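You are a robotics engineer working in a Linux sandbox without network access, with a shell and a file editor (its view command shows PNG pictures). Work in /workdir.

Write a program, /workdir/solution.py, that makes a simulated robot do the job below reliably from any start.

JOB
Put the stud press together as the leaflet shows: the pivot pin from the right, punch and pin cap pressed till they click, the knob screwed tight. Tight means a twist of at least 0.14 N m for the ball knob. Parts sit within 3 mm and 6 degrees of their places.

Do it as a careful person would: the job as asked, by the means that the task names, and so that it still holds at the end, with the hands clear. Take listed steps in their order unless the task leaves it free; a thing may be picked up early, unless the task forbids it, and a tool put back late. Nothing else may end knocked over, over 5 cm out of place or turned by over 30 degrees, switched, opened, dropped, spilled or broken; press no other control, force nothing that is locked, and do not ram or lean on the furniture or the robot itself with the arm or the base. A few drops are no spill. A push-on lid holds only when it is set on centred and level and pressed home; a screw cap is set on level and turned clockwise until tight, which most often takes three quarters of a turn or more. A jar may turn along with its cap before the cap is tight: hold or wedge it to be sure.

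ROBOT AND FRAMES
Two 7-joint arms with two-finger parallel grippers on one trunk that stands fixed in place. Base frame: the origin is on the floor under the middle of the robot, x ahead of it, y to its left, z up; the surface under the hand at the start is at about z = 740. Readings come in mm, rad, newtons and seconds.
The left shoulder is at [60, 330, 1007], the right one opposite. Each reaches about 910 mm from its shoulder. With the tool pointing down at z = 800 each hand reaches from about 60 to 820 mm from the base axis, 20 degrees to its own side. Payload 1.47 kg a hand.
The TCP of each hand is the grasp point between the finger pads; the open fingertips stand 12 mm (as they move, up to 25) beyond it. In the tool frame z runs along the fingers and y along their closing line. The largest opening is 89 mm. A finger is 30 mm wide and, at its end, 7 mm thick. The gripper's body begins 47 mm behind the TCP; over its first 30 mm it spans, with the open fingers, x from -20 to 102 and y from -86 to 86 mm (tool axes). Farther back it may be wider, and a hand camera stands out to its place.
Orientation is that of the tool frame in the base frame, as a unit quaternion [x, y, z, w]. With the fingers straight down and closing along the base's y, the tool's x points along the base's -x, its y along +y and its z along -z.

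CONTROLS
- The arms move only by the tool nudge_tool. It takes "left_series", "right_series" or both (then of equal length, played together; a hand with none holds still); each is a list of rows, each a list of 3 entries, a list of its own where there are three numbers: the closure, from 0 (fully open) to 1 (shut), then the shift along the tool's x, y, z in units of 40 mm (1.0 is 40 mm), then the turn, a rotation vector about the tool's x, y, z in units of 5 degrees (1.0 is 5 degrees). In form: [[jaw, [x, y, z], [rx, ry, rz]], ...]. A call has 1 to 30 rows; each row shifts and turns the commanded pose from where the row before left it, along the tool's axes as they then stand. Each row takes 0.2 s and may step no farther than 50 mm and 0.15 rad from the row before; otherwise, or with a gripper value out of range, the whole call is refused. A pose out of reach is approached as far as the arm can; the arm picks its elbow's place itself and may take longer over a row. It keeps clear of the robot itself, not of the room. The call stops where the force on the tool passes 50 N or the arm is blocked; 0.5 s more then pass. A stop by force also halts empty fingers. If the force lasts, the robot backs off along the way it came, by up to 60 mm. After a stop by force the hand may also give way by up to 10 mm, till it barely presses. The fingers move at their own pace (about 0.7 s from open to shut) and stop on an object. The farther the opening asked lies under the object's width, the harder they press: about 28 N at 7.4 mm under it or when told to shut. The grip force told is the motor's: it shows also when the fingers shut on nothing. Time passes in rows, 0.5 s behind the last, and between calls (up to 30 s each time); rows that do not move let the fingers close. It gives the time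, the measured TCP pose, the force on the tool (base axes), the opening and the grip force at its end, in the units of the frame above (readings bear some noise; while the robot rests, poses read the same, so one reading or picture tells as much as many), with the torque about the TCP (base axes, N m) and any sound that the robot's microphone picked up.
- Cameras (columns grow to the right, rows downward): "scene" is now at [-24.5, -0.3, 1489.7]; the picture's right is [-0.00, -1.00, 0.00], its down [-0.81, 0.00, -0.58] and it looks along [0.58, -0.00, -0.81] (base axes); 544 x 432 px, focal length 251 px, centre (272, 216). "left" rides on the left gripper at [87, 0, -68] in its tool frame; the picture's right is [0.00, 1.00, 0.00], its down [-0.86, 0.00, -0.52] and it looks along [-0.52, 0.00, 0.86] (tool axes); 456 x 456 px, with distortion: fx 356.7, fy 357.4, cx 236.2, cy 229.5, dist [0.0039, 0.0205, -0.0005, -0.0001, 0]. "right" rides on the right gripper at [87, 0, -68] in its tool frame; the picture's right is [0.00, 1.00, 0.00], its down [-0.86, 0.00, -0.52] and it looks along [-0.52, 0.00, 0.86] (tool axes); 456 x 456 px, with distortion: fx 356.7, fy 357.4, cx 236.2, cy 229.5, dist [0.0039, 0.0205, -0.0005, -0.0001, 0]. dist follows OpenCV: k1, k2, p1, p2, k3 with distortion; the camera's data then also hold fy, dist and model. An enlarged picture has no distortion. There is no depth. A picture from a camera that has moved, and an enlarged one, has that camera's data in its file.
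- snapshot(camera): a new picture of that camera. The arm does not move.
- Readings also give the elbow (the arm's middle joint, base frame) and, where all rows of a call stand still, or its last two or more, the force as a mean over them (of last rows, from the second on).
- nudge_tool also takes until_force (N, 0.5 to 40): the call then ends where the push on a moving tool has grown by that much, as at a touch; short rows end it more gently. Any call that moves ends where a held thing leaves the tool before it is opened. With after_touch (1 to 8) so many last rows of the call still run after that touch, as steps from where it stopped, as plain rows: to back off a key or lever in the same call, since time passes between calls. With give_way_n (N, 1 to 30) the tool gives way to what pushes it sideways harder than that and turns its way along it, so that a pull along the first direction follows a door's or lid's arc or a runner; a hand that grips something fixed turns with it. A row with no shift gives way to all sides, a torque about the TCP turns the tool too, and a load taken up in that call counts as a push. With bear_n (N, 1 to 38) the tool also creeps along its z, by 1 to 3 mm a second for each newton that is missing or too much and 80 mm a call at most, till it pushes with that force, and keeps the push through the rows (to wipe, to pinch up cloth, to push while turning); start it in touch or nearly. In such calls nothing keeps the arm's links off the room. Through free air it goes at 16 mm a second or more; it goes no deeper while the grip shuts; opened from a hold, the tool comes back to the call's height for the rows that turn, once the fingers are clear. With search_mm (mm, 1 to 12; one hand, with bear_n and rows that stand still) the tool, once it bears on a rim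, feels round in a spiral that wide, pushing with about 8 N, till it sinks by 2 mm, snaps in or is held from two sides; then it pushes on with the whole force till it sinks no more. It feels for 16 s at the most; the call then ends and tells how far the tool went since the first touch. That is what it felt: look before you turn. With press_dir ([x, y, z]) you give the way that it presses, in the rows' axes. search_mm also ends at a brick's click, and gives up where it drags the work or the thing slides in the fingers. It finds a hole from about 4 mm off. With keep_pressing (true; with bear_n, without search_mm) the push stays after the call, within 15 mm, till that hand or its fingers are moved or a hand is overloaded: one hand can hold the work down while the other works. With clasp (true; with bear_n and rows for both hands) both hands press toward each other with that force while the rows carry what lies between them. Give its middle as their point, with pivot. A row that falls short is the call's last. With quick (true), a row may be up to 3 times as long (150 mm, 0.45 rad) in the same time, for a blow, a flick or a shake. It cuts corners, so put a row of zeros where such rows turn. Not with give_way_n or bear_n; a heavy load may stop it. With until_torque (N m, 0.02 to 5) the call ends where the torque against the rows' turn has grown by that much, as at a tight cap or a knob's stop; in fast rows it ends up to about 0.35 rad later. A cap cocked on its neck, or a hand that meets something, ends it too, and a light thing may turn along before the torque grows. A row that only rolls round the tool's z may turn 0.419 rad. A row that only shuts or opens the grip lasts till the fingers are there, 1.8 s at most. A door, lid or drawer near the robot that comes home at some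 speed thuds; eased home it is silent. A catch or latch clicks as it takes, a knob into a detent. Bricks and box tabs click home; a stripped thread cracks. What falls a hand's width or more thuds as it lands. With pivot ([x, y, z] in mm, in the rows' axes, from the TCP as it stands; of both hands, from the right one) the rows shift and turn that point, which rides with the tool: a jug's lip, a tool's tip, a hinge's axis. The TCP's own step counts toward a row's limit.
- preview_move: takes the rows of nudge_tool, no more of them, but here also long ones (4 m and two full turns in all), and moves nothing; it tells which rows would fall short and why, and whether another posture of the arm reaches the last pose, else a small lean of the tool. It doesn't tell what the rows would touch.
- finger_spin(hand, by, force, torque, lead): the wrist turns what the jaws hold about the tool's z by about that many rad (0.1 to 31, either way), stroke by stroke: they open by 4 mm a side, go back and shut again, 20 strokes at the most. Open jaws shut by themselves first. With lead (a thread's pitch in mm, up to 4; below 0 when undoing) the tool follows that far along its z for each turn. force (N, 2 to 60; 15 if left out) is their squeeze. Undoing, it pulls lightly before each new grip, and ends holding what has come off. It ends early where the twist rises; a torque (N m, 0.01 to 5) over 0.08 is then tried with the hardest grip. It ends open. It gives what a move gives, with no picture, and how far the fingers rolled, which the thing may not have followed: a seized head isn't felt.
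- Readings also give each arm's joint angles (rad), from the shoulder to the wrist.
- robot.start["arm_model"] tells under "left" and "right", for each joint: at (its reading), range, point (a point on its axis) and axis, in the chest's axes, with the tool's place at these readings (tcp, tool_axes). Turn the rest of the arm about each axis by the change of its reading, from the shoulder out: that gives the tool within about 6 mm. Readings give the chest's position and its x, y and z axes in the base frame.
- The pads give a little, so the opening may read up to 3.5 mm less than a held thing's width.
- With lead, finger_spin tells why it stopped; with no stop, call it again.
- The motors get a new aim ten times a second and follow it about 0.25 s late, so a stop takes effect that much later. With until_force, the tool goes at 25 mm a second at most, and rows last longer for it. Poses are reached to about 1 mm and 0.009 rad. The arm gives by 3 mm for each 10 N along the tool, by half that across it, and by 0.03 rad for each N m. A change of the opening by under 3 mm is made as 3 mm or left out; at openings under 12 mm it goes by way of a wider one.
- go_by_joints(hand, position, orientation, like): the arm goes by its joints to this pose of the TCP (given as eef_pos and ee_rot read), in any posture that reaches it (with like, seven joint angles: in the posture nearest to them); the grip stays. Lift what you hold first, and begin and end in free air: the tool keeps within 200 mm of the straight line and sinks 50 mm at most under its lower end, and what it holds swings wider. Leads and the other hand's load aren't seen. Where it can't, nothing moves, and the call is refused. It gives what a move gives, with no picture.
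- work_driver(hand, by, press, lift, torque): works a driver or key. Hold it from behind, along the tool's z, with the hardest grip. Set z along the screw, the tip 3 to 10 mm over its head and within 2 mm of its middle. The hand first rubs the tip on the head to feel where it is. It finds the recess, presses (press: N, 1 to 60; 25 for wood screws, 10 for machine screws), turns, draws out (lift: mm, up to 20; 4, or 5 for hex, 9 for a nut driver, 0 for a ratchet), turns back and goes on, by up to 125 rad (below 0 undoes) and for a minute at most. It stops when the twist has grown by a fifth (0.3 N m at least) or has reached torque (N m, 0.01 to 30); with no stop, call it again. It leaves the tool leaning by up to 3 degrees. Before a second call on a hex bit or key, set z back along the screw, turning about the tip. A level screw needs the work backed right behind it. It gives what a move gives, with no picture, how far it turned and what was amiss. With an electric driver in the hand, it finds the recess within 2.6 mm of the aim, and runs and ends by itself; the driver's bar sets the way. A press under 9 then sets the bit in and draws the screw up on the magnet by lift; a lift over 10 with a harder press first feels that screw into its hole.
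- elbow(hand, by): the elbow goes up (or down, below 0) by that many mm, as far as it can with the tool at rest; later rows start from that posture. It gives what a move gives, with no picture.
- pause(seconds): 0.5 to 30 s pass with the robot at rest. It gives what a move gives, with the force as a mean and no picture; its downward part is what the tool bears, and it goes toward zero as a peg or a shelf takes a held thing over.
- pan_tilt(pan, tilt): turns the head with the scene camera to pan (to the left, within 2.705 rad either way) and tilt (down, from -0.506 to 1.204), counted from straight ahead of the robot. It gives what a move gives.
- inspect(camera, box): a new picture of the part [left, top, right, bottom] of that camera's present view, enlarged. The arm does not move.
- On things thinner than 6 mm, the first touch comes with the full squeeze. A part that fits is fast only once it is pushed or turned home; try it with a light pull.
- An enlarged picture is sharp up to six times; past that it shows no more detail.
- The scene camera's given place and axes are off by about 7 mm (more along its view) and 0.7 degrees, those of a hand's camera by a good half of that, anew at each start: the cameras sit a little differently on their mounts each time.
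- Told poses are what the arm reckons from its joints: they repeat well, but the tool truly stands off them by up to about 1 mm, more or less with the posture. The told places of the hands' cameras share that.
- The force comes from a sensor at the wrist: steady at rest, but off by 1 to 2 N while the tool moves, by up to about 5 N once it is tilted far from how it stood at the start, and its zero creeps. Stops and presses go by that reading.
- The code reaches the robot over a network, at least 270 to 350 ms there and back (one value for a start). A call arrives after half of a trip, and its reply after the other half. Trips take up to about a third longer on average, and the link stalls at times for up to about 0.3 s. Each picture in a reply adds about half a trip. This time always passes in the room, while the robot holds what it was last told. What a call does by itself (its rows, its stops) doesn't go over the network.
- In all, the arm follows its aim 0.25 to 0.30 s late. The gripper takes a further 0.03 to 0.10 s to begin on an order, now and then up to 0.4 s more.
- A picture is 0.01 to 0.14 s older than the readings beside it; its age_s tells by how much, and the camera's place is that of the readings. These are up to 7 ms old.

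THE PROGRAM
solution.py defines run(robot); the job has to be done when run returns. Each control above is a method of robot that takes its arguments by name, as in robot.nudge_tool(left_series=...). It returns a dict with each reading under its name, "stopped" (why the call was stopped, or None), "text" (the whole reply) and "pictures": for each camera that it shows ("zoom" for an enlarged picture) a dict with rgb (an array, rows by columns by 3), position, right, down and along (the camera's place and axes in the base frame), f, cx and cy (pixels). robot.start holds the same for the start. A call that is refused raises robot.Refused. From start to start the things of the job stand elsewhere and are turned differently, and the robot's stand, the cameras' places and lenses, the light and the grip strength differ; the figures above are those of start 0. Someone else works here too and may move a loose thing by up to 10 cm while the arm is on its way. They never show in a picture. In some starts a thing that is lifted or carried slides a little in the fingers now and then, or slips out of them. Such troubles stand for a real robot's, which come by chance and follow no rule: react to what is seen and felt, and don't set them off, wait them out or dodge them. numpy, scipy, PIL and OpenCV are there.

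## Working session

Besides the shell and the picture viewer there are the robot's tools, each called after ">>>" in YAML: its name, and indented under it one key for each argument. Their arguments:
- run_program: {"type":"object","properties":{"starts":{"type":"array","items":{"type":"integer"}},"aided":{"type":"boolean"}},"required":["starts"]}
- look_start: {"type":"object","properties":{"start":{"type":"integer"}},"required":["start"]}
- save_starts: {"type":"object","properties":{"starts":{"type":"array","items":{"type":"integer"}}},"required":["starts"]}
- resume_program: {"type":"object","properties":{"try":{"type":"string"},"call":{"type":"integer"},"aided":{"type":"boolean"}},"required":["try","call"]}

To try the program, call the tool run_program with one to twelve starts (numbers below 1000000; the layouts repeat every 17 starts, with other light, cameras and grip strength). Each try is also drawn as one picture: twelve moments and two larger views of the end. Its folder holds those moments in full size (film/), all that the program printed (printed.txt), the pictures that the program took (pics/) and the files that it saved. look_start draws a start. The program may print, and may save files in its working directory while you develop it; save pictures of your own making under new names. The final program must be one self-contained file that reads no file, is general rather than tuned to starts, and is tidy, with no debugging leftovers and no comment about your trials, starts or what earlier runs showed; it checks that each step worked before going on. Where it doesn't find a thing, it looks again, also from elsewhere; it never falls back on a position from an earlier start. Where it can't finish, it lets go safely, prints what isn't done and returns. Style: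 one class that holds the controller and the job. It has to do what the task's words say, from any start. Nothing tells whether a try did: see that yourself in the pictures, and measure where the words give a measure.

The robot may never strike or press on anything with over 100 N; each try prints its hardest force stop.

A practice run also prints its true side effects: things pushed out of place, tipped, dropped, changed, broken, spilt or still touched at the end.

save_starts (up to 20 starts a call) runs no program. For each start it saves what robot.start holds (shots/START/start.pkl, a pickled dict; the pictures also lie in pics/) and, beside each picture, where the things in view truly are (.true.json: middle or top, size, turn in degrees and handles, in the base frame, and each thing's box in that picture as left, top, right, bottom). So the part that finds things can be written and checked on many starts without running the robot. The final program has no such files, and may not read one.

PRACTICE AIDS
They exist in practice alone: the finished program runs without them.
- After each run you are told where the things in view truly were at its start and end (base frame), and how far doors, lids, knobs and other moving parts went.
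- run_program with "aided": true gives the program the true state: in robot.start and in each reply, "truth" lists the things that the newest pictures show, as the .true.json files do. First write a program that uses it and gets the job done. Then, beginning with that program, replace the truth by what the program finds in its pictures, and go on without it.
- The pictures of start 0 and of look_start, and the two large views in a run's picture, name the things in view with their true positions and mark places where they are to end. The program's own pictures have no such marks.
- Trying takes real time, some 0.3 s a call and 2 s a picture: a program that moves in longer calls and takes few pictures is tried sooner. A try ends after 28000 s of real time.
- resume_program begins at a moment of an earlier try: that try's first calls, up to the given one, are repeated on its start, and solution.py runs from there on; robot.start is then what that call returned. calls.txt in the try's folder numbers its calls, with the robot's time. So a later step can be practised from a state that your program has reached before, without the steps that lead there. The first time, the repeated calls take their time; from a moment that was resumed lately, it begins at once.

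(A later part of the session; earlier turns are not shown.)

```bash
cd /workdir && sed -n 420,600p src/d_job.py; cat dev/kinslip.py; cat dev/devbase.py
```

```text
        placed = not self.holder(name) and self.sits(name, 4)
        if not placed:
            self.fetch(name, ['left'])
            self.present(name)
        self.touch('right', 'pin')
        if not placed:
            self.seat(name, 3, 3)
            self.let_go('left')
        self.touch('left', name)
        clicks, ways = self.clicks, {'left': -self.frame[:3, 1], 'right': self.frame[:3, 1]}
        rest = {hand: self.force(hand) for hand in ways}
        for push in range(6, 37, 5):
            self.together({hand: way * 0.45 * (push - (rest[hand] - self.force(hand)) @ way)  # 0.45 mm for each N
                           for hand, way in ways.items()})
            if self.clicks > clicks:
                break
        self.together(*[{hand: way * -15 for hand, way in ways.items()}] * 4)
        if self.clicks == clicks:
            raise RuntimeError("the cap doesn't click")
        self.fast.update([name, 'pin'])
        self.check(name)
        self.check('pin')

    def fit_knob(self, name):
        """Spins the knob down its stud, tries its twist, and leaves the lever in the middle of its play."""
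        if not self.holder(name) and norm((self.place(name) - self.goals[name])[:3, 3]) < 40:
            self.grip_again(name)
        else:
            self.fetch(name, self.hands)
            self.present(name)
            self.seat(name, 3, 10)
        hand = self.holder(name)
        self.park(self.other(hand))
        self.held.pop(hand)
        self.parts[name] = self.goals[name]
        aside = carry(inv(self.frame), self.goals[name][:3, 3])[1]
        self.goals[name] = pose(self.frame[:3, 1] * -aside) @ self.goals[name]
        ball = realigned(self.tool(hand), self.goals[name] @ inv(grasp(0, 0, 14, -22)))
        for _ in range(10):
            stop = self.call('finger_spin', hand=hand, by=8, force=20, torque=TWIST, lead=1.25)['stopped']
            self.aim[hand], self.jaw[hand] = None, 1 - self.width(hand) / 89
            self.slide(hand, self.unwound(hand, ball), 2)
            twist = self.twist(hand) if stop else 0
            if twist > TWIST - 0.03:
                break
        else:
            raise RuntimeError("the knob doesn't get tight")
        print(f'The knob stands a twist of {twist:.2f} N m.')
        self.fast.add(name)
        self.slide(hand, self.tool(hand) @ pose((0, 0, -50)))
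        self.check(name)

    def grip_again(self, name):
        """Takes hold of a part that is on its place but not yet fast."""
        way = self.easiest(name, self.fitting_grips(name, self.hands))
        if not way:
            self.lose(name, f'no hand can take the {name}')
        self.pick(way[0], name, *way[1])

    def unwound(self, hand, target):
        """A tool pose or its half turn, whichever leaves the wrist's last joint nearer the middle of its range."""
        joints, tool = self.joints(hand), self.tool(hand)
        axis = self.forward(hand, joints[None])[2][0, 6]
        targets = np.array([target, target @ pose(turn=UP * 180)])
        rolls = Rotation.from_matrix(targets[:, :3, :3] @ tool[:3, :3].T).as_rotvec() @ axis
        return targets[abs(joints[6] + rolls).argmin()]

    def twist(self, hand):
        """The torque that the knob stands when the fingers try to turn it on."""
        self.open_to(hand, 0)
        rest = np.array(self.stay(hand, 3)[hand + '_ft_torque'])
        for _ in range(24):
            self.nudge(hand, [[1, [0, 0, 0], [0, 0, 0.1]]] + [[1, [0, 0, 0], [0, 0, 0]]] * 2)
            torque = (self.read[hand + '_ft_torque'] - rest)[2]
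            if torque > TWIST:
                break
        self.open_to(hand, 48)
        return torque

    # ------------------------------------------------------------ the job

    def back_off(self, hand):
        """Takes a hand away from where a step went wrong; a part that is stuck in the press stays there."""
        if hand not in self.held:
            if self.jaw[hand] == 1:
                self.open_to(hand, self.width(hand) + SPARE)
            self.slide(hand, self.tool(hand) @ pose((0, 0, -45)), until_force=12)
            return
        name = self.held[hand][0]
        way, off = self.goals[name][:3, 2], self.place(name)[:3, 3] - self.goals[name][:3, 3]
        if norm(off) < HOVER[name] + 10:
            out = pose(way * -(HOVER[name] + 10 + off @ way)) @ self.tool(hand)
            if not self.slide(hand, out, 4, until_force=8):
                self.let_go(hand)

    def recover(self):
        """Backs both hands off, the one that came last first."""
        for hand in self.latest, self.other(self.latest):
            if not self.safely(self.back_off, hand):  # a part has slipped meanwhile
                self.safely(self.back_off, hand)

    def prepare(self, name):
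        """Frees the hands of all but this part, and looks where the press stands now."""
        self.clear()
        for hand in [hand for hand in self.held if self.held[hand][0] != name]:
            self.lay_down(hand)
            self.park(hand)
        self.follow_frame()

    def is_in(self, name):
        """Whether a part has got into its place in an earlier attempt."""
        if name in self.fast:
            return True
        self.survey()
        return (name not in ('cap', 'knob') and not self.held and self.sits(name)
                and (name != 'lever' or self.sits('pin', 28)))

    def take_step(self, name):
        """Fits one part; one that is already in its place is only checked."""
        steps = {'die': self.drop_in, 'spring': self.drop_in, 'ram': self.drop_in, 'punch': self.fit_punch,
                 'lever': self.fit_lever, 'cap': self.fit_cap, 'knob': self.fit_knob}
        if self.is_in(name):
            self.check(name)
        else:
            steps[name](name)
        self.done += ['lever', 'pin'] if name == 'lever' else [name]

    def assemble(self):
        """Takes the leaflet's steps in their order, each again where it fails."""
        failures, doubted = collections.Counter(), None
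        while len(self.done) < len(SHAPES):
            name = next(name for name in SHAPES if name not in self.done) if self.ready else 'press'
            try:
                if name == 'press':
                    self.set_up()
                    continue
                self.prepare(name)
                if doubted:
                    part, doubted = doubted, None
                    self.check(part, 5)
                else:
                    self.take_step(name)
            except self.troubles as trouble:
                print(f'At the {name}: {trouble}.')
                failures[name] += 1
                doubted = 'spring' if name == 'ram' and 'spring' in self.done else None
                self.recover()
                if failures[name] > 7:
                    return

    def safely(self, action, *arguments):
        """Does some clearing up, as far as it goes; tells whether all went well."""
        try:
            action(*arguments)
        except self.troubles as trouble:
            print(f'While clearing up: {trouble}.')
            return False
        return True

    def run(self):
        """Does the job, leaves the hands empty and clear, and tells the outcome."""
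        self.assemble()
        for hand in list(self.held):
            self.safely(self.lay_down, hand)
        self.safely(self.clear)
        missing = [name for name in SHAPES if name not in self.done]
        print(f"Not fitted: {', '.join(missing)}." if missing else 'The stud press is put together.')
# slips at random moments (logic test):  kinslip.py seed[,seed] secs [steps]
import os,io,contextlib,traceback
exec(open('/workdir/dev/kinsim.py').read().split("V=False")[0])
class Done(Exception): pass
class Slip(Kin):
    armed=0; fallen=None
    def land(s,name,xy):
        r=s.dice
        for _ in range(5000):
            a,d=r.uniform(0,6.3),r.uniform(0,130); spot=xy+d*np.array([np.cos(a),np.sin(a)])
            if not(-215<spot[0]<220 and -250<spot[1]<260): xy=xy*0.99; continue
            rests=s.resting(name,spot[None],[r.uniform(0,360)]); k=r.integers(len(rests)); at=rests[k].astype(float)
            if name=='ram' and LOOKS[name][3][k] in(65,45,180): continue
            P=carry(at,skin(solids(SHAPES[name]),4)); old=s.parts.pop(name,None)
            obst=[t for t in s.fixtures() if t[2][1]<200]+solids(NEIGHBOURS+s.leaflet)
            if old is not None: s.parts[name]=old
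            if distance(P,obst).min()>float(os.environ.get('GAP',2)) and distance(P,solids(BOARD)).min()>-0.6: break
        s.fallen[name]=s.settled(name,at); s.picks.append(f'[{name} {LOOKS[name][3][k]} {spot.round().astype(int).tolist()}]')
    def call(s,c,**k):
        r=super().call(c,**k)
        for h in list(s.held):
            name=s.held[h][0]
            if s.armed and s.want.get(h) and c in('go_by_joints','nudge_tool') and name not in s.done and norm((s.place(name)-s.goals[name])[:3,3])>25 and s.place(name)[2,3]>40 and sum(bool(w) for x,w in s.want.items() if x not in s.held)==0 and s.dice.random()<s.p:
                s.armed-=1; s.want={**s.want,h:0}; s.read[h+'_grip_width']=0; s.land(name,s.place(name)[:2,3]); r['stopped']='left the tool'
        return r
    def let_go(s,h,back=50):
        name=s.held[h][0]; at=s.place(name); taken=s.want.get(s.other(h)) and s.other(h) not in s.held
        low=carry(at,skin(solids(SHAPES[name]),6)); aloft=(low[:,2]-s.ground(low[:,:2])).min()>8
        super().let_go(h,back)
        if not taken and (aloft and not s.sits(name,5) or name=='lever' and aloft and not s.sits('pin',28)): s.picks.append('!DROP!'); s.land(name,at[:2,3])
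    def measure(s,name,*a,**k): return np.zeros(1) if name in s.fallen else np.ones(1)
    def check(s,name,short=0):
        if name in s.fallen: s.parts.pop(name,None); raise RuntimeError(f"the {name} isn't in its place")
        s.parts[name]=s.goals[name]
    def lose(s,name,t):
        if name in s.parts and name not in s.fallen: s.fallen[name]=s.parts[name]
        StudPress.lose(s,name,t)
    def survey(s):
        for n in list(s.fallen):
            if n not in s.parts:
                if not s.holder(n): s.parts[n]=s.fallen[n]
                del s.fallen[n]
        assert len(s.parts)+len(s.held)==8,(s.parts.keys(),s.held.keys())
    def take_step(s,name):
        StudPress.take_step(s,name)
        if name==s.last: raise Done
Kin=Slip
def case(seed,names):
    rng=np.random.default_rng(seed); ORDER=[n for n in SHAPES if n!='pin']; n=rng.integers(17); name=rng.choice(names or ORDER)
    s=kin(n); s.fallen={}; s.dice=rng; s.last=name; s.armed=int(rng.integers(1,4)); s.p={'lever':0.07,'punch':0.04,'ram':0.07}.get(name,0.15)
    for k in list(SHAPES)[:list(SHAPES).index(name)]: s.parts[k]=GOALS[k]; s.done.append(k)
    s.info=f'{seed} {name} L{n}'; return s
if __name__=='__main__':
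    todo=[int(x) for x in sys.argv[1].split(',') if x]; seed=todo[0]; t0=time.time()
    while time.time()-t0<float(sys.argv[2]):
        if ',' in sys.argv[1]:
            if not todo: break
            seed=todo.pop(0)
        s=case(seed,sys.argv[3:]); seed+=1; t=time.time(); o=io.StringIO()
        try:
            with contextlib.redirect_stdout(o): s.assemble(); r='FAIL'
        except Done: r='ok'
        except Exception: r='CRASH'; traceback.print_exc()
        msg=[l.strip().split(': ')[-1] for l in o.getvalue().split('\n') if l and 'slipped' not in l and 'stands a' not in l]
        print(r,s.info,''.join(s.picks)[:170],round(time.time()-t),dict(collections.Counter(msg)) or '',flush=True)


import time as _time, pickle as _pickle
from PIL import Image as _Image
_T0=_time.time()
NAMES={'press frame':'frame','cup die':'die','return spring':'spring','press ram':'ram','stud punch':'punch','press lever':'lever','pivot pin':'pin','pin cap':'cap','ball knob':'knob'}
_log=open('log.txt','a')
def log(*a):
    print(*[np.round(x,2).tolist() if isinstance(x,(np.ndarray,float,np.floating)) else x for x in a],file=_log,flush=True)
def print(*a,file=None,flush=True,_p=print): _p(*a,file=_log,flush=True)
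class Dev(StudPress):
    def call(self,control,**k):
        self.n=getattr(self,'n',0)+1
        try: r=super().call(control,**k)
        except self.robot.Refused as e:
            log(f'#{self.n}',control,'REFUSED',e); self.n-=1; raise
        hs=[k['hand']] if 'hand' in k else [h for h in self.hands if h+'_series' in k]
        for h in hs:
            known=('time','left_','right_','chest','head pan','left joints','right joints')
            extra=[l for l in r['text'].split('\n') if not l.startswith(known)]
            log(f'#{self.n} t{r["time"]:.0f}',control[:5],h[0],self.tool(h)[:3,3].round(1),'w',self.width(h),'F',self.force(h).round(1),{a:np.round(b,2).tolist() for a,b in k.items() if a not in('hand','position','orientation','like','left_series','right_series')} or '',
                ('dq',round(float(abs(self.joints(h)-k['like']).max()),2),self.joints(h).round(1).tolist()) if 'like' in k else self.joints(h).round(1).tolist() if 'knob' in self.parts and 'cap' in self.done and self.parts['knob'][2,3]>150 else '',' | '.join(extra))
        for h in self.hands:
            p=self.tool(h)[:3,3]; o=self.__dict__.setdefault('lastp',{}).get(h,p); self.lastp[h]=p
            if h not in hs and control=='nudge_tool' and norm(p-o)>1.2: log('   idle',h[0],p.round(1),'moved',(p-o).round(1),'F',self.force(h).round(1))
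        if not hs: log(f'#{self.n}',control,k.get('camera',''))
        for t in r.get('truth',[]):
            self.truth=getattr(self,'truth',{}); self.truth[t['name']]=t
        return r
    def note(self,*a):
        try: self.note_(*a)
        except Exception as e: log('NOTE FAILED',repr(e))
    def note_(self,name,views,at,rough,fine,ev,sh):
        m=lambda T: carry(T,MIDDLES[name]); self.k=getattr(self,'k',0)+1
        t=[t for n,t in getattr(self,'truth',{}).items() if NAMES.get(n)==name]
        log(f'  M{self.k}',name,''.join(v.camera[0] for v in views),'at',fine[:3,3].round(1),'ax',fine[:3,2].round(3).tolist(),'d',(m(fine)-m(at)).round(1),round(float(angle(at[:3,2],fine[:3,2])),1),'r-f',round(float(norm(m(fine)-m(rough))),1),'ev',ev,'sh',sh if sh is not ev else '',
            ('true',(np.array(t[0]['centre'])-self.S0[:3,3]).tolist(),t[0]['tilt']) if t and hasattr(self,'S0') else '')
        ims=[]
        for v in views[-4:]:
            im=np.clip(v.rgb-2,0,255).astype(np.uint8).copy(); E=self.eye(v)
            for nm,T,col in ((name,fine,(255,0,255)),('frame',self.frame,(0,255,255)))[:1 if name=='frame' else 2]:
                p=carry(T,outline(LOOKS[nm][0],(inv(T)@E)[:3,3],1.0)[0]); p=p[cover(p,E[:3,3],self.screens(v,nm)+(solids(SHAPES[name],fine) if nm=='frame' and name!='frame' else []),1.5)==0]
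                u=project(v,carry(inv(E),p)); u=np.round(u[inside(v,u)]).astype(int); im[u[:,1],u[:,0]]=col
            if im.shape[0]>500:
                u=project(v,carry(inv(E),m(fine))).astype(int); im=np.array(_Image.fromarray(im).crop((u[0]-220,u[1]-220,u[0]+220,u[1]+220)))
            ims.append(np.pad(im,((0,456-im.shape[0]),(0,0),(0,0))))
        if ims: _Image.fromarray(np.hstack(ims)).save(f'M{self.k:02d}_{name}.jpg',quality=92)
    def refine(self,name,at,views,*a,**k):
        out=super().refine(name,at,views,*a,**k); self.lastfit=name,views,at,(a[3] if len(a)>3 else at),out[0],out[1]; return out
    def measure(self,name,*a,**k):
        ev=super().measure(name,*a,**k); self.note(*self.lastfit[:5],ev,self.lastfit[5]); return ev
    def follow_frame(self):
        old=self.frame; super().follow_frame(); self.note('frame',self.lastfit[1],old,self.frame,self.frame,self.lastfit[5],self.lastfit[5])
    def search(self,name,views,*a,**k):
        at,ev=super().search(name,views,*a,**k)
        if name in SHAPES: self.note(name,views,at,at,at,ev,ev)
        return at,ev
    def take_step(self,name):
        super().take_step(name); self.checkpoint(name)
    def checkpoint(self,name):
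        dump(self,f's_{name}.pkl'); log('CHECKPOINT',name,self.n,round(_time.time()-_T0),'cpu',round(_time.process_time()),'MB',__import__('resource').getrusage(0).ru_maxrss//1024)
    def true_station(self):
        self.truth={t['name']:t for t in self.robot.start['truth']}
        c=self.truth['press frame']['centre']; return pose((c[0]-10,c[1],749))
    def true_pos(self,name):
        t=[t for n,t in self.truth.items() if NAMES.get(n)==name][0]
        return np.array(t['centre'])-self.S0[:3,3],t['yaw'],t['tilt']
    def see(self,name=None,box=None):
        if box is None:
            r=self.call('snapshot',camera='scene')
        else: r=self.call('inspect',camera='scene',box=box)
        if name: log('  TRUE',name,*self.true_pos(name))
    def zoom(self,cam,point,radius):
        if cam=='scene':
            p=self.robot.start['pictures']['scene']; C=np.eye(4); C[:3,:3]=np.c_[p['right'],p['down'],p['along']]; C[:3,3]=p['position']; C=inv(self.S0)@C; W,H=544,432
        else: p=self.robot.start['pictures'][cam]; C=self.tool(cam)@CAMERA; W=H=456
        x,y,z=carry(inv(C),np.array([point],float))[0]; u,v,r=p['cx']+p['f']*x/z,p['cy']+p['f']*y/z,p['f']*radius/z
        b=[int(np.clip(a,0,m)) for a,m in zip((u-r,v-r,u+r,v+r),(W,H,W,H))]
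        return self.call('inspect',camera=cam,box=b)
    def true_parts(self):
        self.parts=dict(SOCKETS)
        for n,(h,turn) in {'ram':(10,(0,0,0)),'spring':(0,DOWN),'cap':(0,DOWN),'knob':(0,DOWN)}.items():
            self.parts[n]=pose(self.true_pos(n)[0]*[1,1,0]+[0,0,h],turn)
        c,yaw,_=self.true_pos('lever')
        self.parts['lever']=pose((c[0],c[1],10),(0,0,yaw+90))@pose((83.5,0,0),(0,180,0))
def pack(v):
    d=dict(vars(v)); d['maps']={}; d.pop('image'); d['rgb']=cv2.imencode('.png',np.clip(v.rgb-1.5,0,255).astype(np.uint8))[1]; return d
def dump(s,name):
    d={k:v for k,v in s.__dict__.items() if k not in('robot','troubles','read','templates','sightings','views','plain')}
    d['read']={k:v for k,v in s.read.items() if k!='pictures'}; d['views']=[pack(v) for v in s.views]
    d['plain']={k:pack(v) for k,v in s.plain.items()}
    _pickle.dump(d,open(name,'wb'))

def unpack(d):
    v=SimpleNamespace(**d); v.rgb=cv2.imdecode(v.rgb,1).astype(np.float32)+2; v.image=np.sqrt(v.rgb*(120/np.median(v.rgb)))*16; return v
def resumed(robot,path):
    d=_pickle.load(open(path,'rb')); now=dict(robot.start)
    robot.start.update({k:d['read'][k] for k in('arm_model','chest axes','chest position')}); robot.start['pictures']={}
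    s=Dev(robot); s.__dict__.update(d); s.n0=s.n; s.k=0; s.views=[unpack(v) for v in s.views]; s.plain={k:unpack(v) for k,v in s.plain.items()}
    return s
```

```bash
cd /workdir && cat src/b_arm.py; cat dev/kinsim.py
```

```text
class StudPress:
    """The controller of the two arms and the assembly job."""

    def __init__(self, robot):
        self.robot = robot
        self.troubles = RuntimeError, ValueError, LookupError, robot.Refused
        self.read = dict(robot.start)
        self.hands = ('left', 'right')
        self.rng = np.random.default_rng(1)
        self.jaw = dict.fromkeys(self.hands, 0.0)
        self.plain = {camera: picture(camera, data) for camera, data in robot.start['pictures'].items()}
        self.station = dict.fromkeys(self.plain, BENCH_TOP)  # as each arm or camera reckons it
        self.mount = dict.fromkeys(self.plain, np.eye(4))    # each camera's offset from its told place
        self.frame = np.eye(4)  # the pose of the press, which stands loose on its board
        self.goals = dict(GOALS)
        self.looks = dict(LOOKS)
        self.aim = {}           # the commanded tool poses in the base frame, where they are known
        self.white = {}         # what each camera makes of neutral grey
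        self.sightings = {}     # each camera's pictures of the press, with the pose at which they show it
        self.templates = {}     # outlines that have been worked out
        self.views = []         # pictures in which the loose parts still lie as they do now
        self.leaflet = []       # its shapes, where it stands
        self.parts = {}         # the poses of the parts that no hand holds
        self.held = {}          # hand: (part, its pose in the tool frame)
        self.latest = 'left'    # the hand that travelled last
        self.clicks = 0         # how many the microphone has heard
        self.ready = False      # whether the press has been found and measured
        self.fast = set()       # the parts that have been heard or felt to hold
        self.done = []          # the parts that are fitted and have been seen in their places

    # ------------------------------------------------------------ readings

    def call(self, control, **arguments):
        """Works one of the robot's controls and keeps its readings."""
        reply = getattr(self.robot, control)(**arguments)
        self.read.update(reply)
        self.clicks += 'snap' in reply['text'] or 'click' in reply['text']
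        return reply

    def other(self, hand):
        return 'left' if hand == 'right' else 'right'

    def joints(self, hand):
        return np.array(self.read[hand + '_joint angles'], float)

    def width(self, hand):
        return float(self.read[hand + '_grip_width'])

    def force(self, hand):
        return np.array(self.read[hand + '_ft_force']) @ self.station[hand][:3, :3]

    def tool(self, hand):
        told = np.eye(4)
        told[:3, :3] = Rotation.from_quat(self.read[hand + '_ee_rot']).as_matrix()
        told[:3, 3] = self.read[hand + '_eef_pos']
        return inv(self.station[hand]) @ told

    # ------------------------------------------------------------ kinematics

    def forward(self, hand, postures):
        """The tool's pose, and a point and the axis of each joint, for each posture."""
        model = self.robot.start['arm_model'][hand]
        chest = np.eye(4)
        chest[:3, :3], chest[:3, 3] = np.transpose(self.robot.start['chest axes']), self.robot.start['chest position']
        link = np.tile(inv(self.station[hand]) @ chest, (len(postures), 1, 1))
        points, axes = [], []
        for turn, point, axis in zip((postures - model['at']).T, np.array(model['point']), unit(model['axis'])):
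            points.append(link[:, :3, :3] @ point + link[:, :3, 3])
            axes.append(link[:, :3, :3] @ axis)
            cross, turn = np.cross(np.eye(3), axis), turn[:, None, None]
            joint = np.tile(np.eye(4), (len(postures), 1, 1))
            joint[:, :3, :3] += np.sin(turn) * cross + (1 - np.cos(turn)) * (cross @ cross)
            joint[:, :3, 3] = point - joint[:, :3, :3] @ point
            link = link @ joint
        tool = np.eye(4)
        tool[:3, :3], tool[:3, 3] = np.transpose(model['tool_axes']), model['tcp']
        return link @ tool, np.stack(points, 1), np.stack(axes, 1)

    def limits(self, hand):
        """Joint ranges that leave room for short straight moves and keep the arm off itself."""
        low, high = np.transpose(self.robot.start['arm_model'][hand]['range'])
        return low + [0.3, 0.3, 0.3, 0.4, 0.3, 0.35, 0.3], high - [0.3, 0.3, 0.3, 0.3, 0.3, 0.55, 0.3]

    def inverse(self, hand, targets, postures, rounds=30):
        """Postures near the given ones for these tool poses, and how freely each moves (0: missed)."""
        low, high = self.limits(hand)
        for _ in range(rounds):
            tools, points, axes = self.forward(hand, postures)
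            turn = Rotation.from_matrix(targets[..., :3, :3] @ tools[:, :3, :3].transpose(0, 2, 1)).as_rotvec()
            error = np.c_[(targets[..., :3, 3] - tools[:, :3, 3]) / 300, turn]
            jacobian = np.concatenate([np.cross(axes, tools[:, None, :3, 3] - points) / 300, axes], 2)
            square = jacobian.transpose(0, 2, 1) @ jacobian
            step = (jacobian @ np.linalg.solve(square + 1e-3 * np.eye(6), error[..., None]))[..., 0]
            step *= np.minimum(1, 0.6 / np.maximum(abs(step).max(1, keepdims=True), 1e-9))
            postures = np.clip(postures + step, low, high)
        return postures, np.sqrt(abs(np.linalg.eigvalsh(square)[:, 0])) * (norm(error, axis=1) < 4e-3)

    # ------------------------------------------------------------ clearances

    def links(self, hand, postures):
        """Balls that cover the arm from the shoulder to the flange, and the tool's pose."""
        tools, points, axes = self.forward(hand, postures)
        shoulder, upper, elbow, wrist, flange = (points[:, i] for i in (1, 2, 3, 5, 6))
        forearm = axes[:, 4] * ((wrist - elbow) * axes[:, 4]).sum(1, keepdims=True)
        back = tools[:, :3, 2]
        balls = [(shoulder + (upper - shoulder) * s, 70) for s in (0.55, 0.8, 1)] + [(elbow, 70)]
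        balls += [(wrist - forearm * s, 55) for s in (0.75, 0.6, 0.45, 0.3, 0.15)]
        balls += [(wrist + axes[:, 5] * 30, 50), (wrist, 55), (flange - back * 90, 52), (flange - back * 45, 46)]
        # the brackets that stand out beside the elbow and the wrist
        balls += [(elbow + (wrist - forearm * 0.72 - elbow) * s - axes[:, 3] * 76, 48) for s in (0, 0.5, 1)]
        balls += [(wrist - forearm * s - axes[:, 5] * out, 40) for s, out in ((0, 52), (0.15, 58), (0.3, 42))]
        centres, radii = zip(*balls)
        return np.stack(centres, 1), np.array(radii, float), tools

    def body(self, hand, posture=None, margin=0):
        """An arm with its hand, as solids: as it stands, or in the given posture."""
        balls, radii, tools = self.links(hand, (self.joints(hand) if posture is None else posture)[None])
        tool = self.tool(hand) if posture is None else tools[0]
        out = [('ball', pose(at), np.full(3, radius + margin)) for at, radius in zip(balls[0], radii)]
        return out + solids(sum(gripper(self.width(hand)), []), tool)

    def holder(self, name):
        return next((hand for hand in self.held if self.held[hand][0] == name), None)

    def place(self, name):
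        """A part's pose, wherever it is."""
        hand = self.holder(name)
        return self.tool(hand) @ self.held[hand][1] if hand else self.parts[name]

    def put(self, name, at):
        """Notes a part's pose, wherever it is."""
        hand = self.holder(name)
        if hand:
            self.held[hand] = name, inv(self.tool(hand)) @ at
        else:
            self.parts[name] = at

    def fixtures(self, without=()):
        """The press, the board and the parts on them, as solids."""
        out = solids(FRAME + CASTING, self.frame) + solids(BOARD + RING)
        for name, at in self.parts.items():
            if name not in without:
                out += solids(SHAPES[name], at)
        return out

    def room(self, hand, without=(), alone=False, margin=ARM_MARGIN):
        """All that this hand has to keep off."""
        trunk = [lathe([(700, 70), (1010, 70)], pose((60, SIDE[hand] * 330, 0))),
                 lathe([(700, 80 + margin), (1080 + margin, 80 + margin)], pose((60, -SIDE[hand] * 330, 0)))]
        trunk += [lathe([(700, 50), (1550, 50)], pose((-40, 0, 0))), box((-200, 150), (-450, 450), (600, 760))]
        out = self.fixtures(without) + solids(BENCH + NEIGHBOURS + self.leaflet)
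        out += solids(trunk, inv(self.station[hand]))
        if len(self.parts) + len(self.held) < len(SHAPES):  # a part that isn't found yet may lie anywhere
            out += solids([box((-250, 300), (-300, 320), (TABLE, 100))])
        if not alone:
            out += self.body(self.other(hand), margin=margin)
            name = self.held.get(self.other(hand), [None])[0]
            if name and name not in without:
                out += solids(SHAPES[name], self.place(name))
        return out

    def hand_gap(self, tools, width, things, step=9):
        """The hand's clearance at each tool pose; all but the pads count as 3 mm bigger."""
        pads, rest = gripper(width)
        pads, rest = skin(solids(pads), step * 0.7), np.vstack([skin(solids(rest[:5]), step * 2.2),
                                                               skin(solids(rest[5:]), step * 1.3)])
        return np.minimum(distance(carry(tools, pads), things, 40).min(1),
                          distance(carry(tools, rest), things, 43).min(1) - 3)

    def arm_gap(self, hand, postures, things):
        """The arm's clearance in each posture."""
        balls, radii, _ = self.links(hand, postures)
        return (distance(balls, things, 130) - radii).min(1)

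    def travel_gap(self, hand, postures, things):
        """The least clearance of the arm, the hand and its load in each posture."""
        tools = self.forward(hand, postures)[0]
        gap = np.minimum(self.arm_gap(hand, postures, things), self.hand_gap(tools, self.width(hand), things, 15))
        if hand in self.held:
            name, grip = self.held[hand]
            gap = np.minimum(gap, distance(carry(tools, skin(solids(SHAPES[name], grip), 10)), things, 40).min(1))
        return gap

    # ------------------------------------------------------------ planning

    def postures(self, hand, paths, things, seeds=20):
        """For each path of tool poses the best posture at its start and a cost (inf: none will do)."""
        paths = np.array(paths)
        now = self.joints(hand)
        low, high = self.limits(hand)
        starts = np.array([0.6, -0.1, -0.3, 1.9, 0, 1.2, 0]) + self.rng.uniform(-1, 1, (seeds, 7)) * [
            1.4, 0.8, 1.3, 0.4, 2.4, 0.8, 2.6]
        starts[0] = now
        which = np.repeat(np.arange(len(paths)), seeds)
        found, cost, first = np.tile(starts, (len(paths), 1)), np.zeros(len(which)), None
        for k in range(paths.shape[1]):
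            before = found
            found, ease = self.inverse(hand, paths[which, k], before, 10 if k else 30)
            gap = self.arm_gap(hand, found, things)
            spare = np.minimum(found - low, high - found)
            cost += (np.maximum(0.35 - spare, 0).sum(1) * 3 + np.maximum(0.22 - ease, 0) * 12
                     + np.maximum(40 - gap, 0) / 30) / paths.shape[1]
            if k == 0:
                first = found
                across = self.forward(hand, found)[1][:, 5, 1] * -SIDE[hand]
                cost += (norm(found - now, axis=1) * 0.12 + np.maximum(abs(found[:, 2]) - 1.4, 0)
                         + np.maximum(across, 0) / 200)
            good = (ease > 0.07) & (gap > 8) & ((abs(found - before).max(1) < 0.8) | (k == 0))
            found, cost, first, which = found[good], cost[good], first[good], which[good]
            if not len(which):
                break
        best = [(np.inf, None)] * len(paths)
        for i in np.argsort(-cost):
            best[which[i]] = cost[i], first[i]
        return best

    def route(self, hand, goal, margin):
        """Postures that lead to the goal posture through free air, joined by straight joint moves."""
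        things, start = self.room(hand, margin=margin), self.joints(hand)
        ends = np.array([start, goal])
        end_gaps, end_tools = self.travel_gap(hand, ends, things), self.forward(hand, ends)[0]

        def advance(a, b):
            """The last free posture on the way from a to b."""
            way = np.linspace(a, b, int(norm(b - a) / 0.05) + 3)
            need = np.minimum(22, (end_gaps - 1.5 + 25 * norm(way[:, None] - ends, axis=2)).min(1))
            for k in range(1, len(way), 12):
                tight = np.flatnonzero(self.travel_gap(hand, way[k:k + 12], things) < need[k:k + 12])
                if len(tight):
                    return way[max(k + tight[0] - 3, 0)]
            return b

        def grow(tree, toward):
            """Extends a tree's nearest branch toward a posture; tells whether it got there."""
            branch = min(tree, key=lambda branch: norm((branch[-1] - toward) * [2, 2, 1.5, 1.5, 1, 1, 0.5]))
            reached = advance(branch[-1], toward)
            if reached is toward or norm(reached - branch[-1]) > 0.1:
                tree.append(branch + [reached])
            return reached is toward

        if advance(start, goal) is goal:
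            return [goal]
        trees = [[[start]], [[goal]]]
        shifts = [(UP * up - tool[:3, 2] * back, tool)
                  for up, back in ((0, 90), (70, 0), (120, 120), (160, 0), (260, 0)) for tool in end_tools]
        for k in range(900):
            tree = trees[k % 2]
            if k < len(shifts):
                toward = self.inverse(hand, pose(shifts[k][0]) @ shifts[k][1], ends[k % 2][None], 12)[0][0]
            else:
                near = tree[self.rng.integers(len(tree))][-1] if k % 3 else start + (goal - start) * self.rng.random()
                toward = np.clip(near + self.rng.normal(0, 0.55, 7), *self.limits(hand))
            size = len(tree)
            grow(tree, toward)
            if len(tree) > size and grow(trees[1 - k % 2], tree[-1][-1]):
                rest, way = trees[0][-1] + trees[1][-1][-2::-1], [start]
                while len(rest) > 1:
                    skip = next((i for i in range(len(rest) - 1, 1, -1) if advance(rest[0], rest[i]) is rest[i]), 1)
                    rest = rest[skip:]
                    way.append(rest[0])
                return way[1:]
        raise RuntimeError(f'no free way for the {hand} arm')

    # ------------------------------------------------------------ moving

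    def swing(self, hand, posture, target=None, splits=3):
        """One straight joint move; a long or refused one is halved.  Tells whether the robot made it."""
        start = self.joints(hand)
        if abs(posture - start).max() < 1.5:
            told = self.station[hand] @ (self.forward(hand, posture[None])[0][0] if target is None else target)
            try:
                reply = self.call('go_by_joints', hand=hand, position=told[:3, 3].tolist(), like=posture.tolist(),
                                  orientation=Rotation.from_matrix(told[:3, :3]).as_quat().tolist())
            except self.robot.Refused:
                splits -= 1
            else:
                self.aim[hand] = None if reply['stopped'] else told
                self.check_holds()
                if reply['stopped'] or 'leant' in reply['text']:
                    raise RuntimeError(f'the {hand} arm met something on its way')
                return True
        return (splits > 0 and self.swing(hand, (start + posture) / 2, None, splits)
                and self.swing(hand, posture, target, splits))

    def approach(self, hand, posture, target=None):
        """A swing that is taken back if it meets something, or leads toward a press that has been moved."""
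        start, before = self.joints(hand), self.tool(hand)[:3, 3]
        try:
            made = self.swing(hand, posture, target)
            gaps = distance(np.array([before, self.tool(hand)[:3, 3]]), solids(FRAME + CASTING, self.frame), 400)
            if made and gaps[1] < min(200, gaps[0] - 20) and self.press_moved(hand):
                raise RuntimeError('the press is no longer where it was')
        except RuntimeError:
            self.safely(self.swing, hand, start)
            self.follow_frame()
            raise
        return made

    def travel(self, hand, target, posture=None):
        """Takes the tool through free air to a pose; where the robot refuses, by a wider way."""
        self.latest, move = hand, self.swing if posture is PARKED else self.approach
        for margin in ARM_MARGIN + np.array([0, 25, 50]):
            if posture is None:
                posture = self.postures(hand, [[target]], self.room(hand, margin=margin), 60)[0][1]
            if posture is None:
                break
            way = self.route(hand, posture, margin)
            if all(move(hand, via) for via in way[:-1]) and move(hand, posture, target):
                return
        raise RuntimeError(f"the {hand} arm can't get to its place")

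    def nudge(self, hand, rows, **options):
        """Plays rows with one hand."""
        reply = self.call('nudge_tool', **{hand + '_series': rows}, **options)
        if reply['stopped'] or 'bear_n' in options or 'give_way_n' in options:
            self.aim[hand] = None
        self.check_holds()
        return reply

    def slide(self, hand, target, step=20, **options):
        """Moves the tool straight to a pose; tells whether it got there unstopped."""
        start = self.tool(hand) if self.aim.get(hand) is None else inv(self.station[hand]) @ self.aim[hand]
        move = inv(start) @ target
        turn = Rotation.from_matrix(move[:3, :3]).as_rotvec(degrees=True)
        count = int(max(norm(move[:3, 3]) / step, norm(turn) / 5)) + 1
        rows = [[self.jaw[hand], (move[:3, 3] @ pose(turn=turn * i / count)[:3, :3] / count / 40).tolist(),
                 (turn / count / 5).tolist()] for i in range(count)]
        self.aim[hand] = self.station[hand] @ target
        return not any(self.nudge(hand, rows[i:i + 30], **options)['stopped'] for i in range(0, count, 30))

    def stay(self, hand, count=1, **options):
        """Rows that don't move."""
        return self.nudge(hand, [[self.jaw[hand], [0, 0, 0], [0, 0, 0]]] * count, **options)

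    def check_holds(self):
        """Makes sure that the hands still have their parts."""
        for hand in self.hands:
            if hand in self.held and self.width(hand) < 3:
                raise RuntimeError(f'the {self.held.pop(hand)[0]} slipped out')

    def open_to(self, hand, width):
        """Sets the fingers to an opening; at 0 they grip."""
        self.jaw[hand] = float(np.clip(1 - width / 89, 0, 1))
        return self.stay(hand)

    def park(self, hand):
        """Takes an arm out of the other one's way and out of the head's view."""
        if abs(self.joints(hand) - PARKED).max() > 0.2:
            self.travel(hand, self.forward(hand, PARKED[None])[0][0], PARKED)

    def clear(self):
        """Parks both hands, the one that came last first."""
        for hand in self.latest, self.other(self.latest):
            self.park(hand)
import sys,time
exec(open('/workdir/dev/offl.py').read())
class Kin(StudPress):
    """kinematics only; vision is perfect"""
    def setq(s,h,q,T=None):
        T=s.station[h]@(s.forward(h,q[None])[0][0] if T is None else T)
        s.read[h+'_joint angles']=q.tolist(); s.read[h+'_eef_pos']=T[:3,3].tolist(); s.read[h+'_ee_rot']=Rotation.from_matrix(T[:3,:3]).as_quat().tolist()
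    def ik(s,h,T,q):
        lim=s.limits; s.limits=lambda h: np.transpose(s.robot.start['arm_model'][h]['range'])+np.array([[0.05],[-0.05]])
        q2,e=s.inverse(h,T[None],q[None],25); del s.limits
        if e[0]==0: print('   IK MISS',h,T[:3,3].round()); 
        return q2[0]
    def call(s,c,**k):
        s.n=getattr(s,'n',0)+1; stop=None
        if c=='go_by_joints':
            h=k['hand']; T=np.eye(4); T[:3,:3]=Rotation.from_quat(k['orientation']).as_matrix(); T[:3,3]=k['position']; T=inv(s.station[h])@T
            s.setq(h,s.ik(h,T,np.array(k['like'])),T)
        elif c=='nudge_tool':
            for h in s.hands:
                for jaw,d,r in k.get(h+'_series',[]):
                    T=s.tool(h)@pose(np.array(d)*40,np.array(r)*5); s.setq(h,s.ik(h,T,s.joints(h)),T)
                    s.read[h+'_grip_width']=max(89*(1-jaw),s.want.get(h,0))
            if 'left_series' in k and 'right_series' in k: s.clicks+=1
        elif c=='finger_spin': stop='twist'
        return dict(stopped=stop,text='')
    want={}
    def pick(s,h,name,grip,width):
        i=[i for i,g in enumerate(HEAD_GRIPS[name]+STEM_GRIPS.get(name,[])) if g[0] is grip]
        s.picks.append(h[0]+str(i[0])); s.want={**s.want,h:width}; super().pick(h,name,grip,width)
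    def lay_down(s,h): n=s.held[h][0]; super().lay_down(h); s.parts[n]=pose(UP*2.5)@s.parts[n]; s.picks.append('v%s'%s.parts[n][:2,3].round().astype(int).tolist())
    def shove(s,name):
        s.log=[]; old=s.slide
        def sl(h,T,*a,**k): s.log.append((s.tool(h),T)); return old(h,T,*a,**k)
        s.slide=sl; super().shove(name); del s.slide
        if s.log: d=(s.log[-1][1]-s.log[-1][0])[:3,3]; d=d-5*unit(d); s.parts[name]=pose(d*(1,1,0))@s.parts[name]; s.picks.append('>%s'%d[:2].round().astype(int).tolist())
    def let_go(s,h,back=50): s.want={**s.want,h:0}; super().let_go(h,back)
    def force(s,h): return np.zeros(3)
    def twist(s,h): return 1
    def resists(s,h,w): return True
    def slide(s,h,T,step=20,**o):
        if o.get('until_force')==3 and abs(T[2,3]-s.tool(h)[2,3]+90)<0.01: return False
        return super().slide(h,T,step,**o)
    def measure(s,name,*a,**k): return np.ones(1)
    def check(s,name,short=0): s.parts[name]=s.goals[name]
    def survey(s): pass
    def follow_frame(s): pass
    def press_moved(s,h): s.pm=getattr(s,"pm",0)+1; return False
    def lose(s,name,t): raise RuntimeError(t)
    def take_step(s,name): super().take_step(name); s.out.append(f"{name}:{''.join(s.picks)}:{time.time()-s.t:.0f}"); s.t=time.time(); s.picks=[]
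    def route(s,h,g,m):
        t=time.time(); w=super().route(h,g,m)
        if time.time()-t>5: print('   slow route',h,len(w),round(time.time()-t,1))
        return w
def kin(n):
    s=Kin(Fake(n)); t=truth(n); c=t['press frame']['centre']; S=s.S0=pose((c[0]-10,c[1],749)); s.station=dict.fromkeys(s.station,S); s.picks=[]; s.out=[]; s.t=time.time()
    s.parts,s.leaflet=pickle.load(open('/workdir/dev/layouts.pkl','rb'))[n]; s.ready=True
    s.parts={k:s.settled(k,v) for k,v in s.parts.items()}
    for h in s.hands: s.open_to(h,89); s.park(h)
    return s
V=False
if __name__=='__main__':
    for n in map(int,sys.argv[1:]):
        s=kin(n); t0=time.time(); s.assemble(); s.clear()
        print(n,' '.join(s.out),s.n,round(time.time()-t0),flush=True)
```

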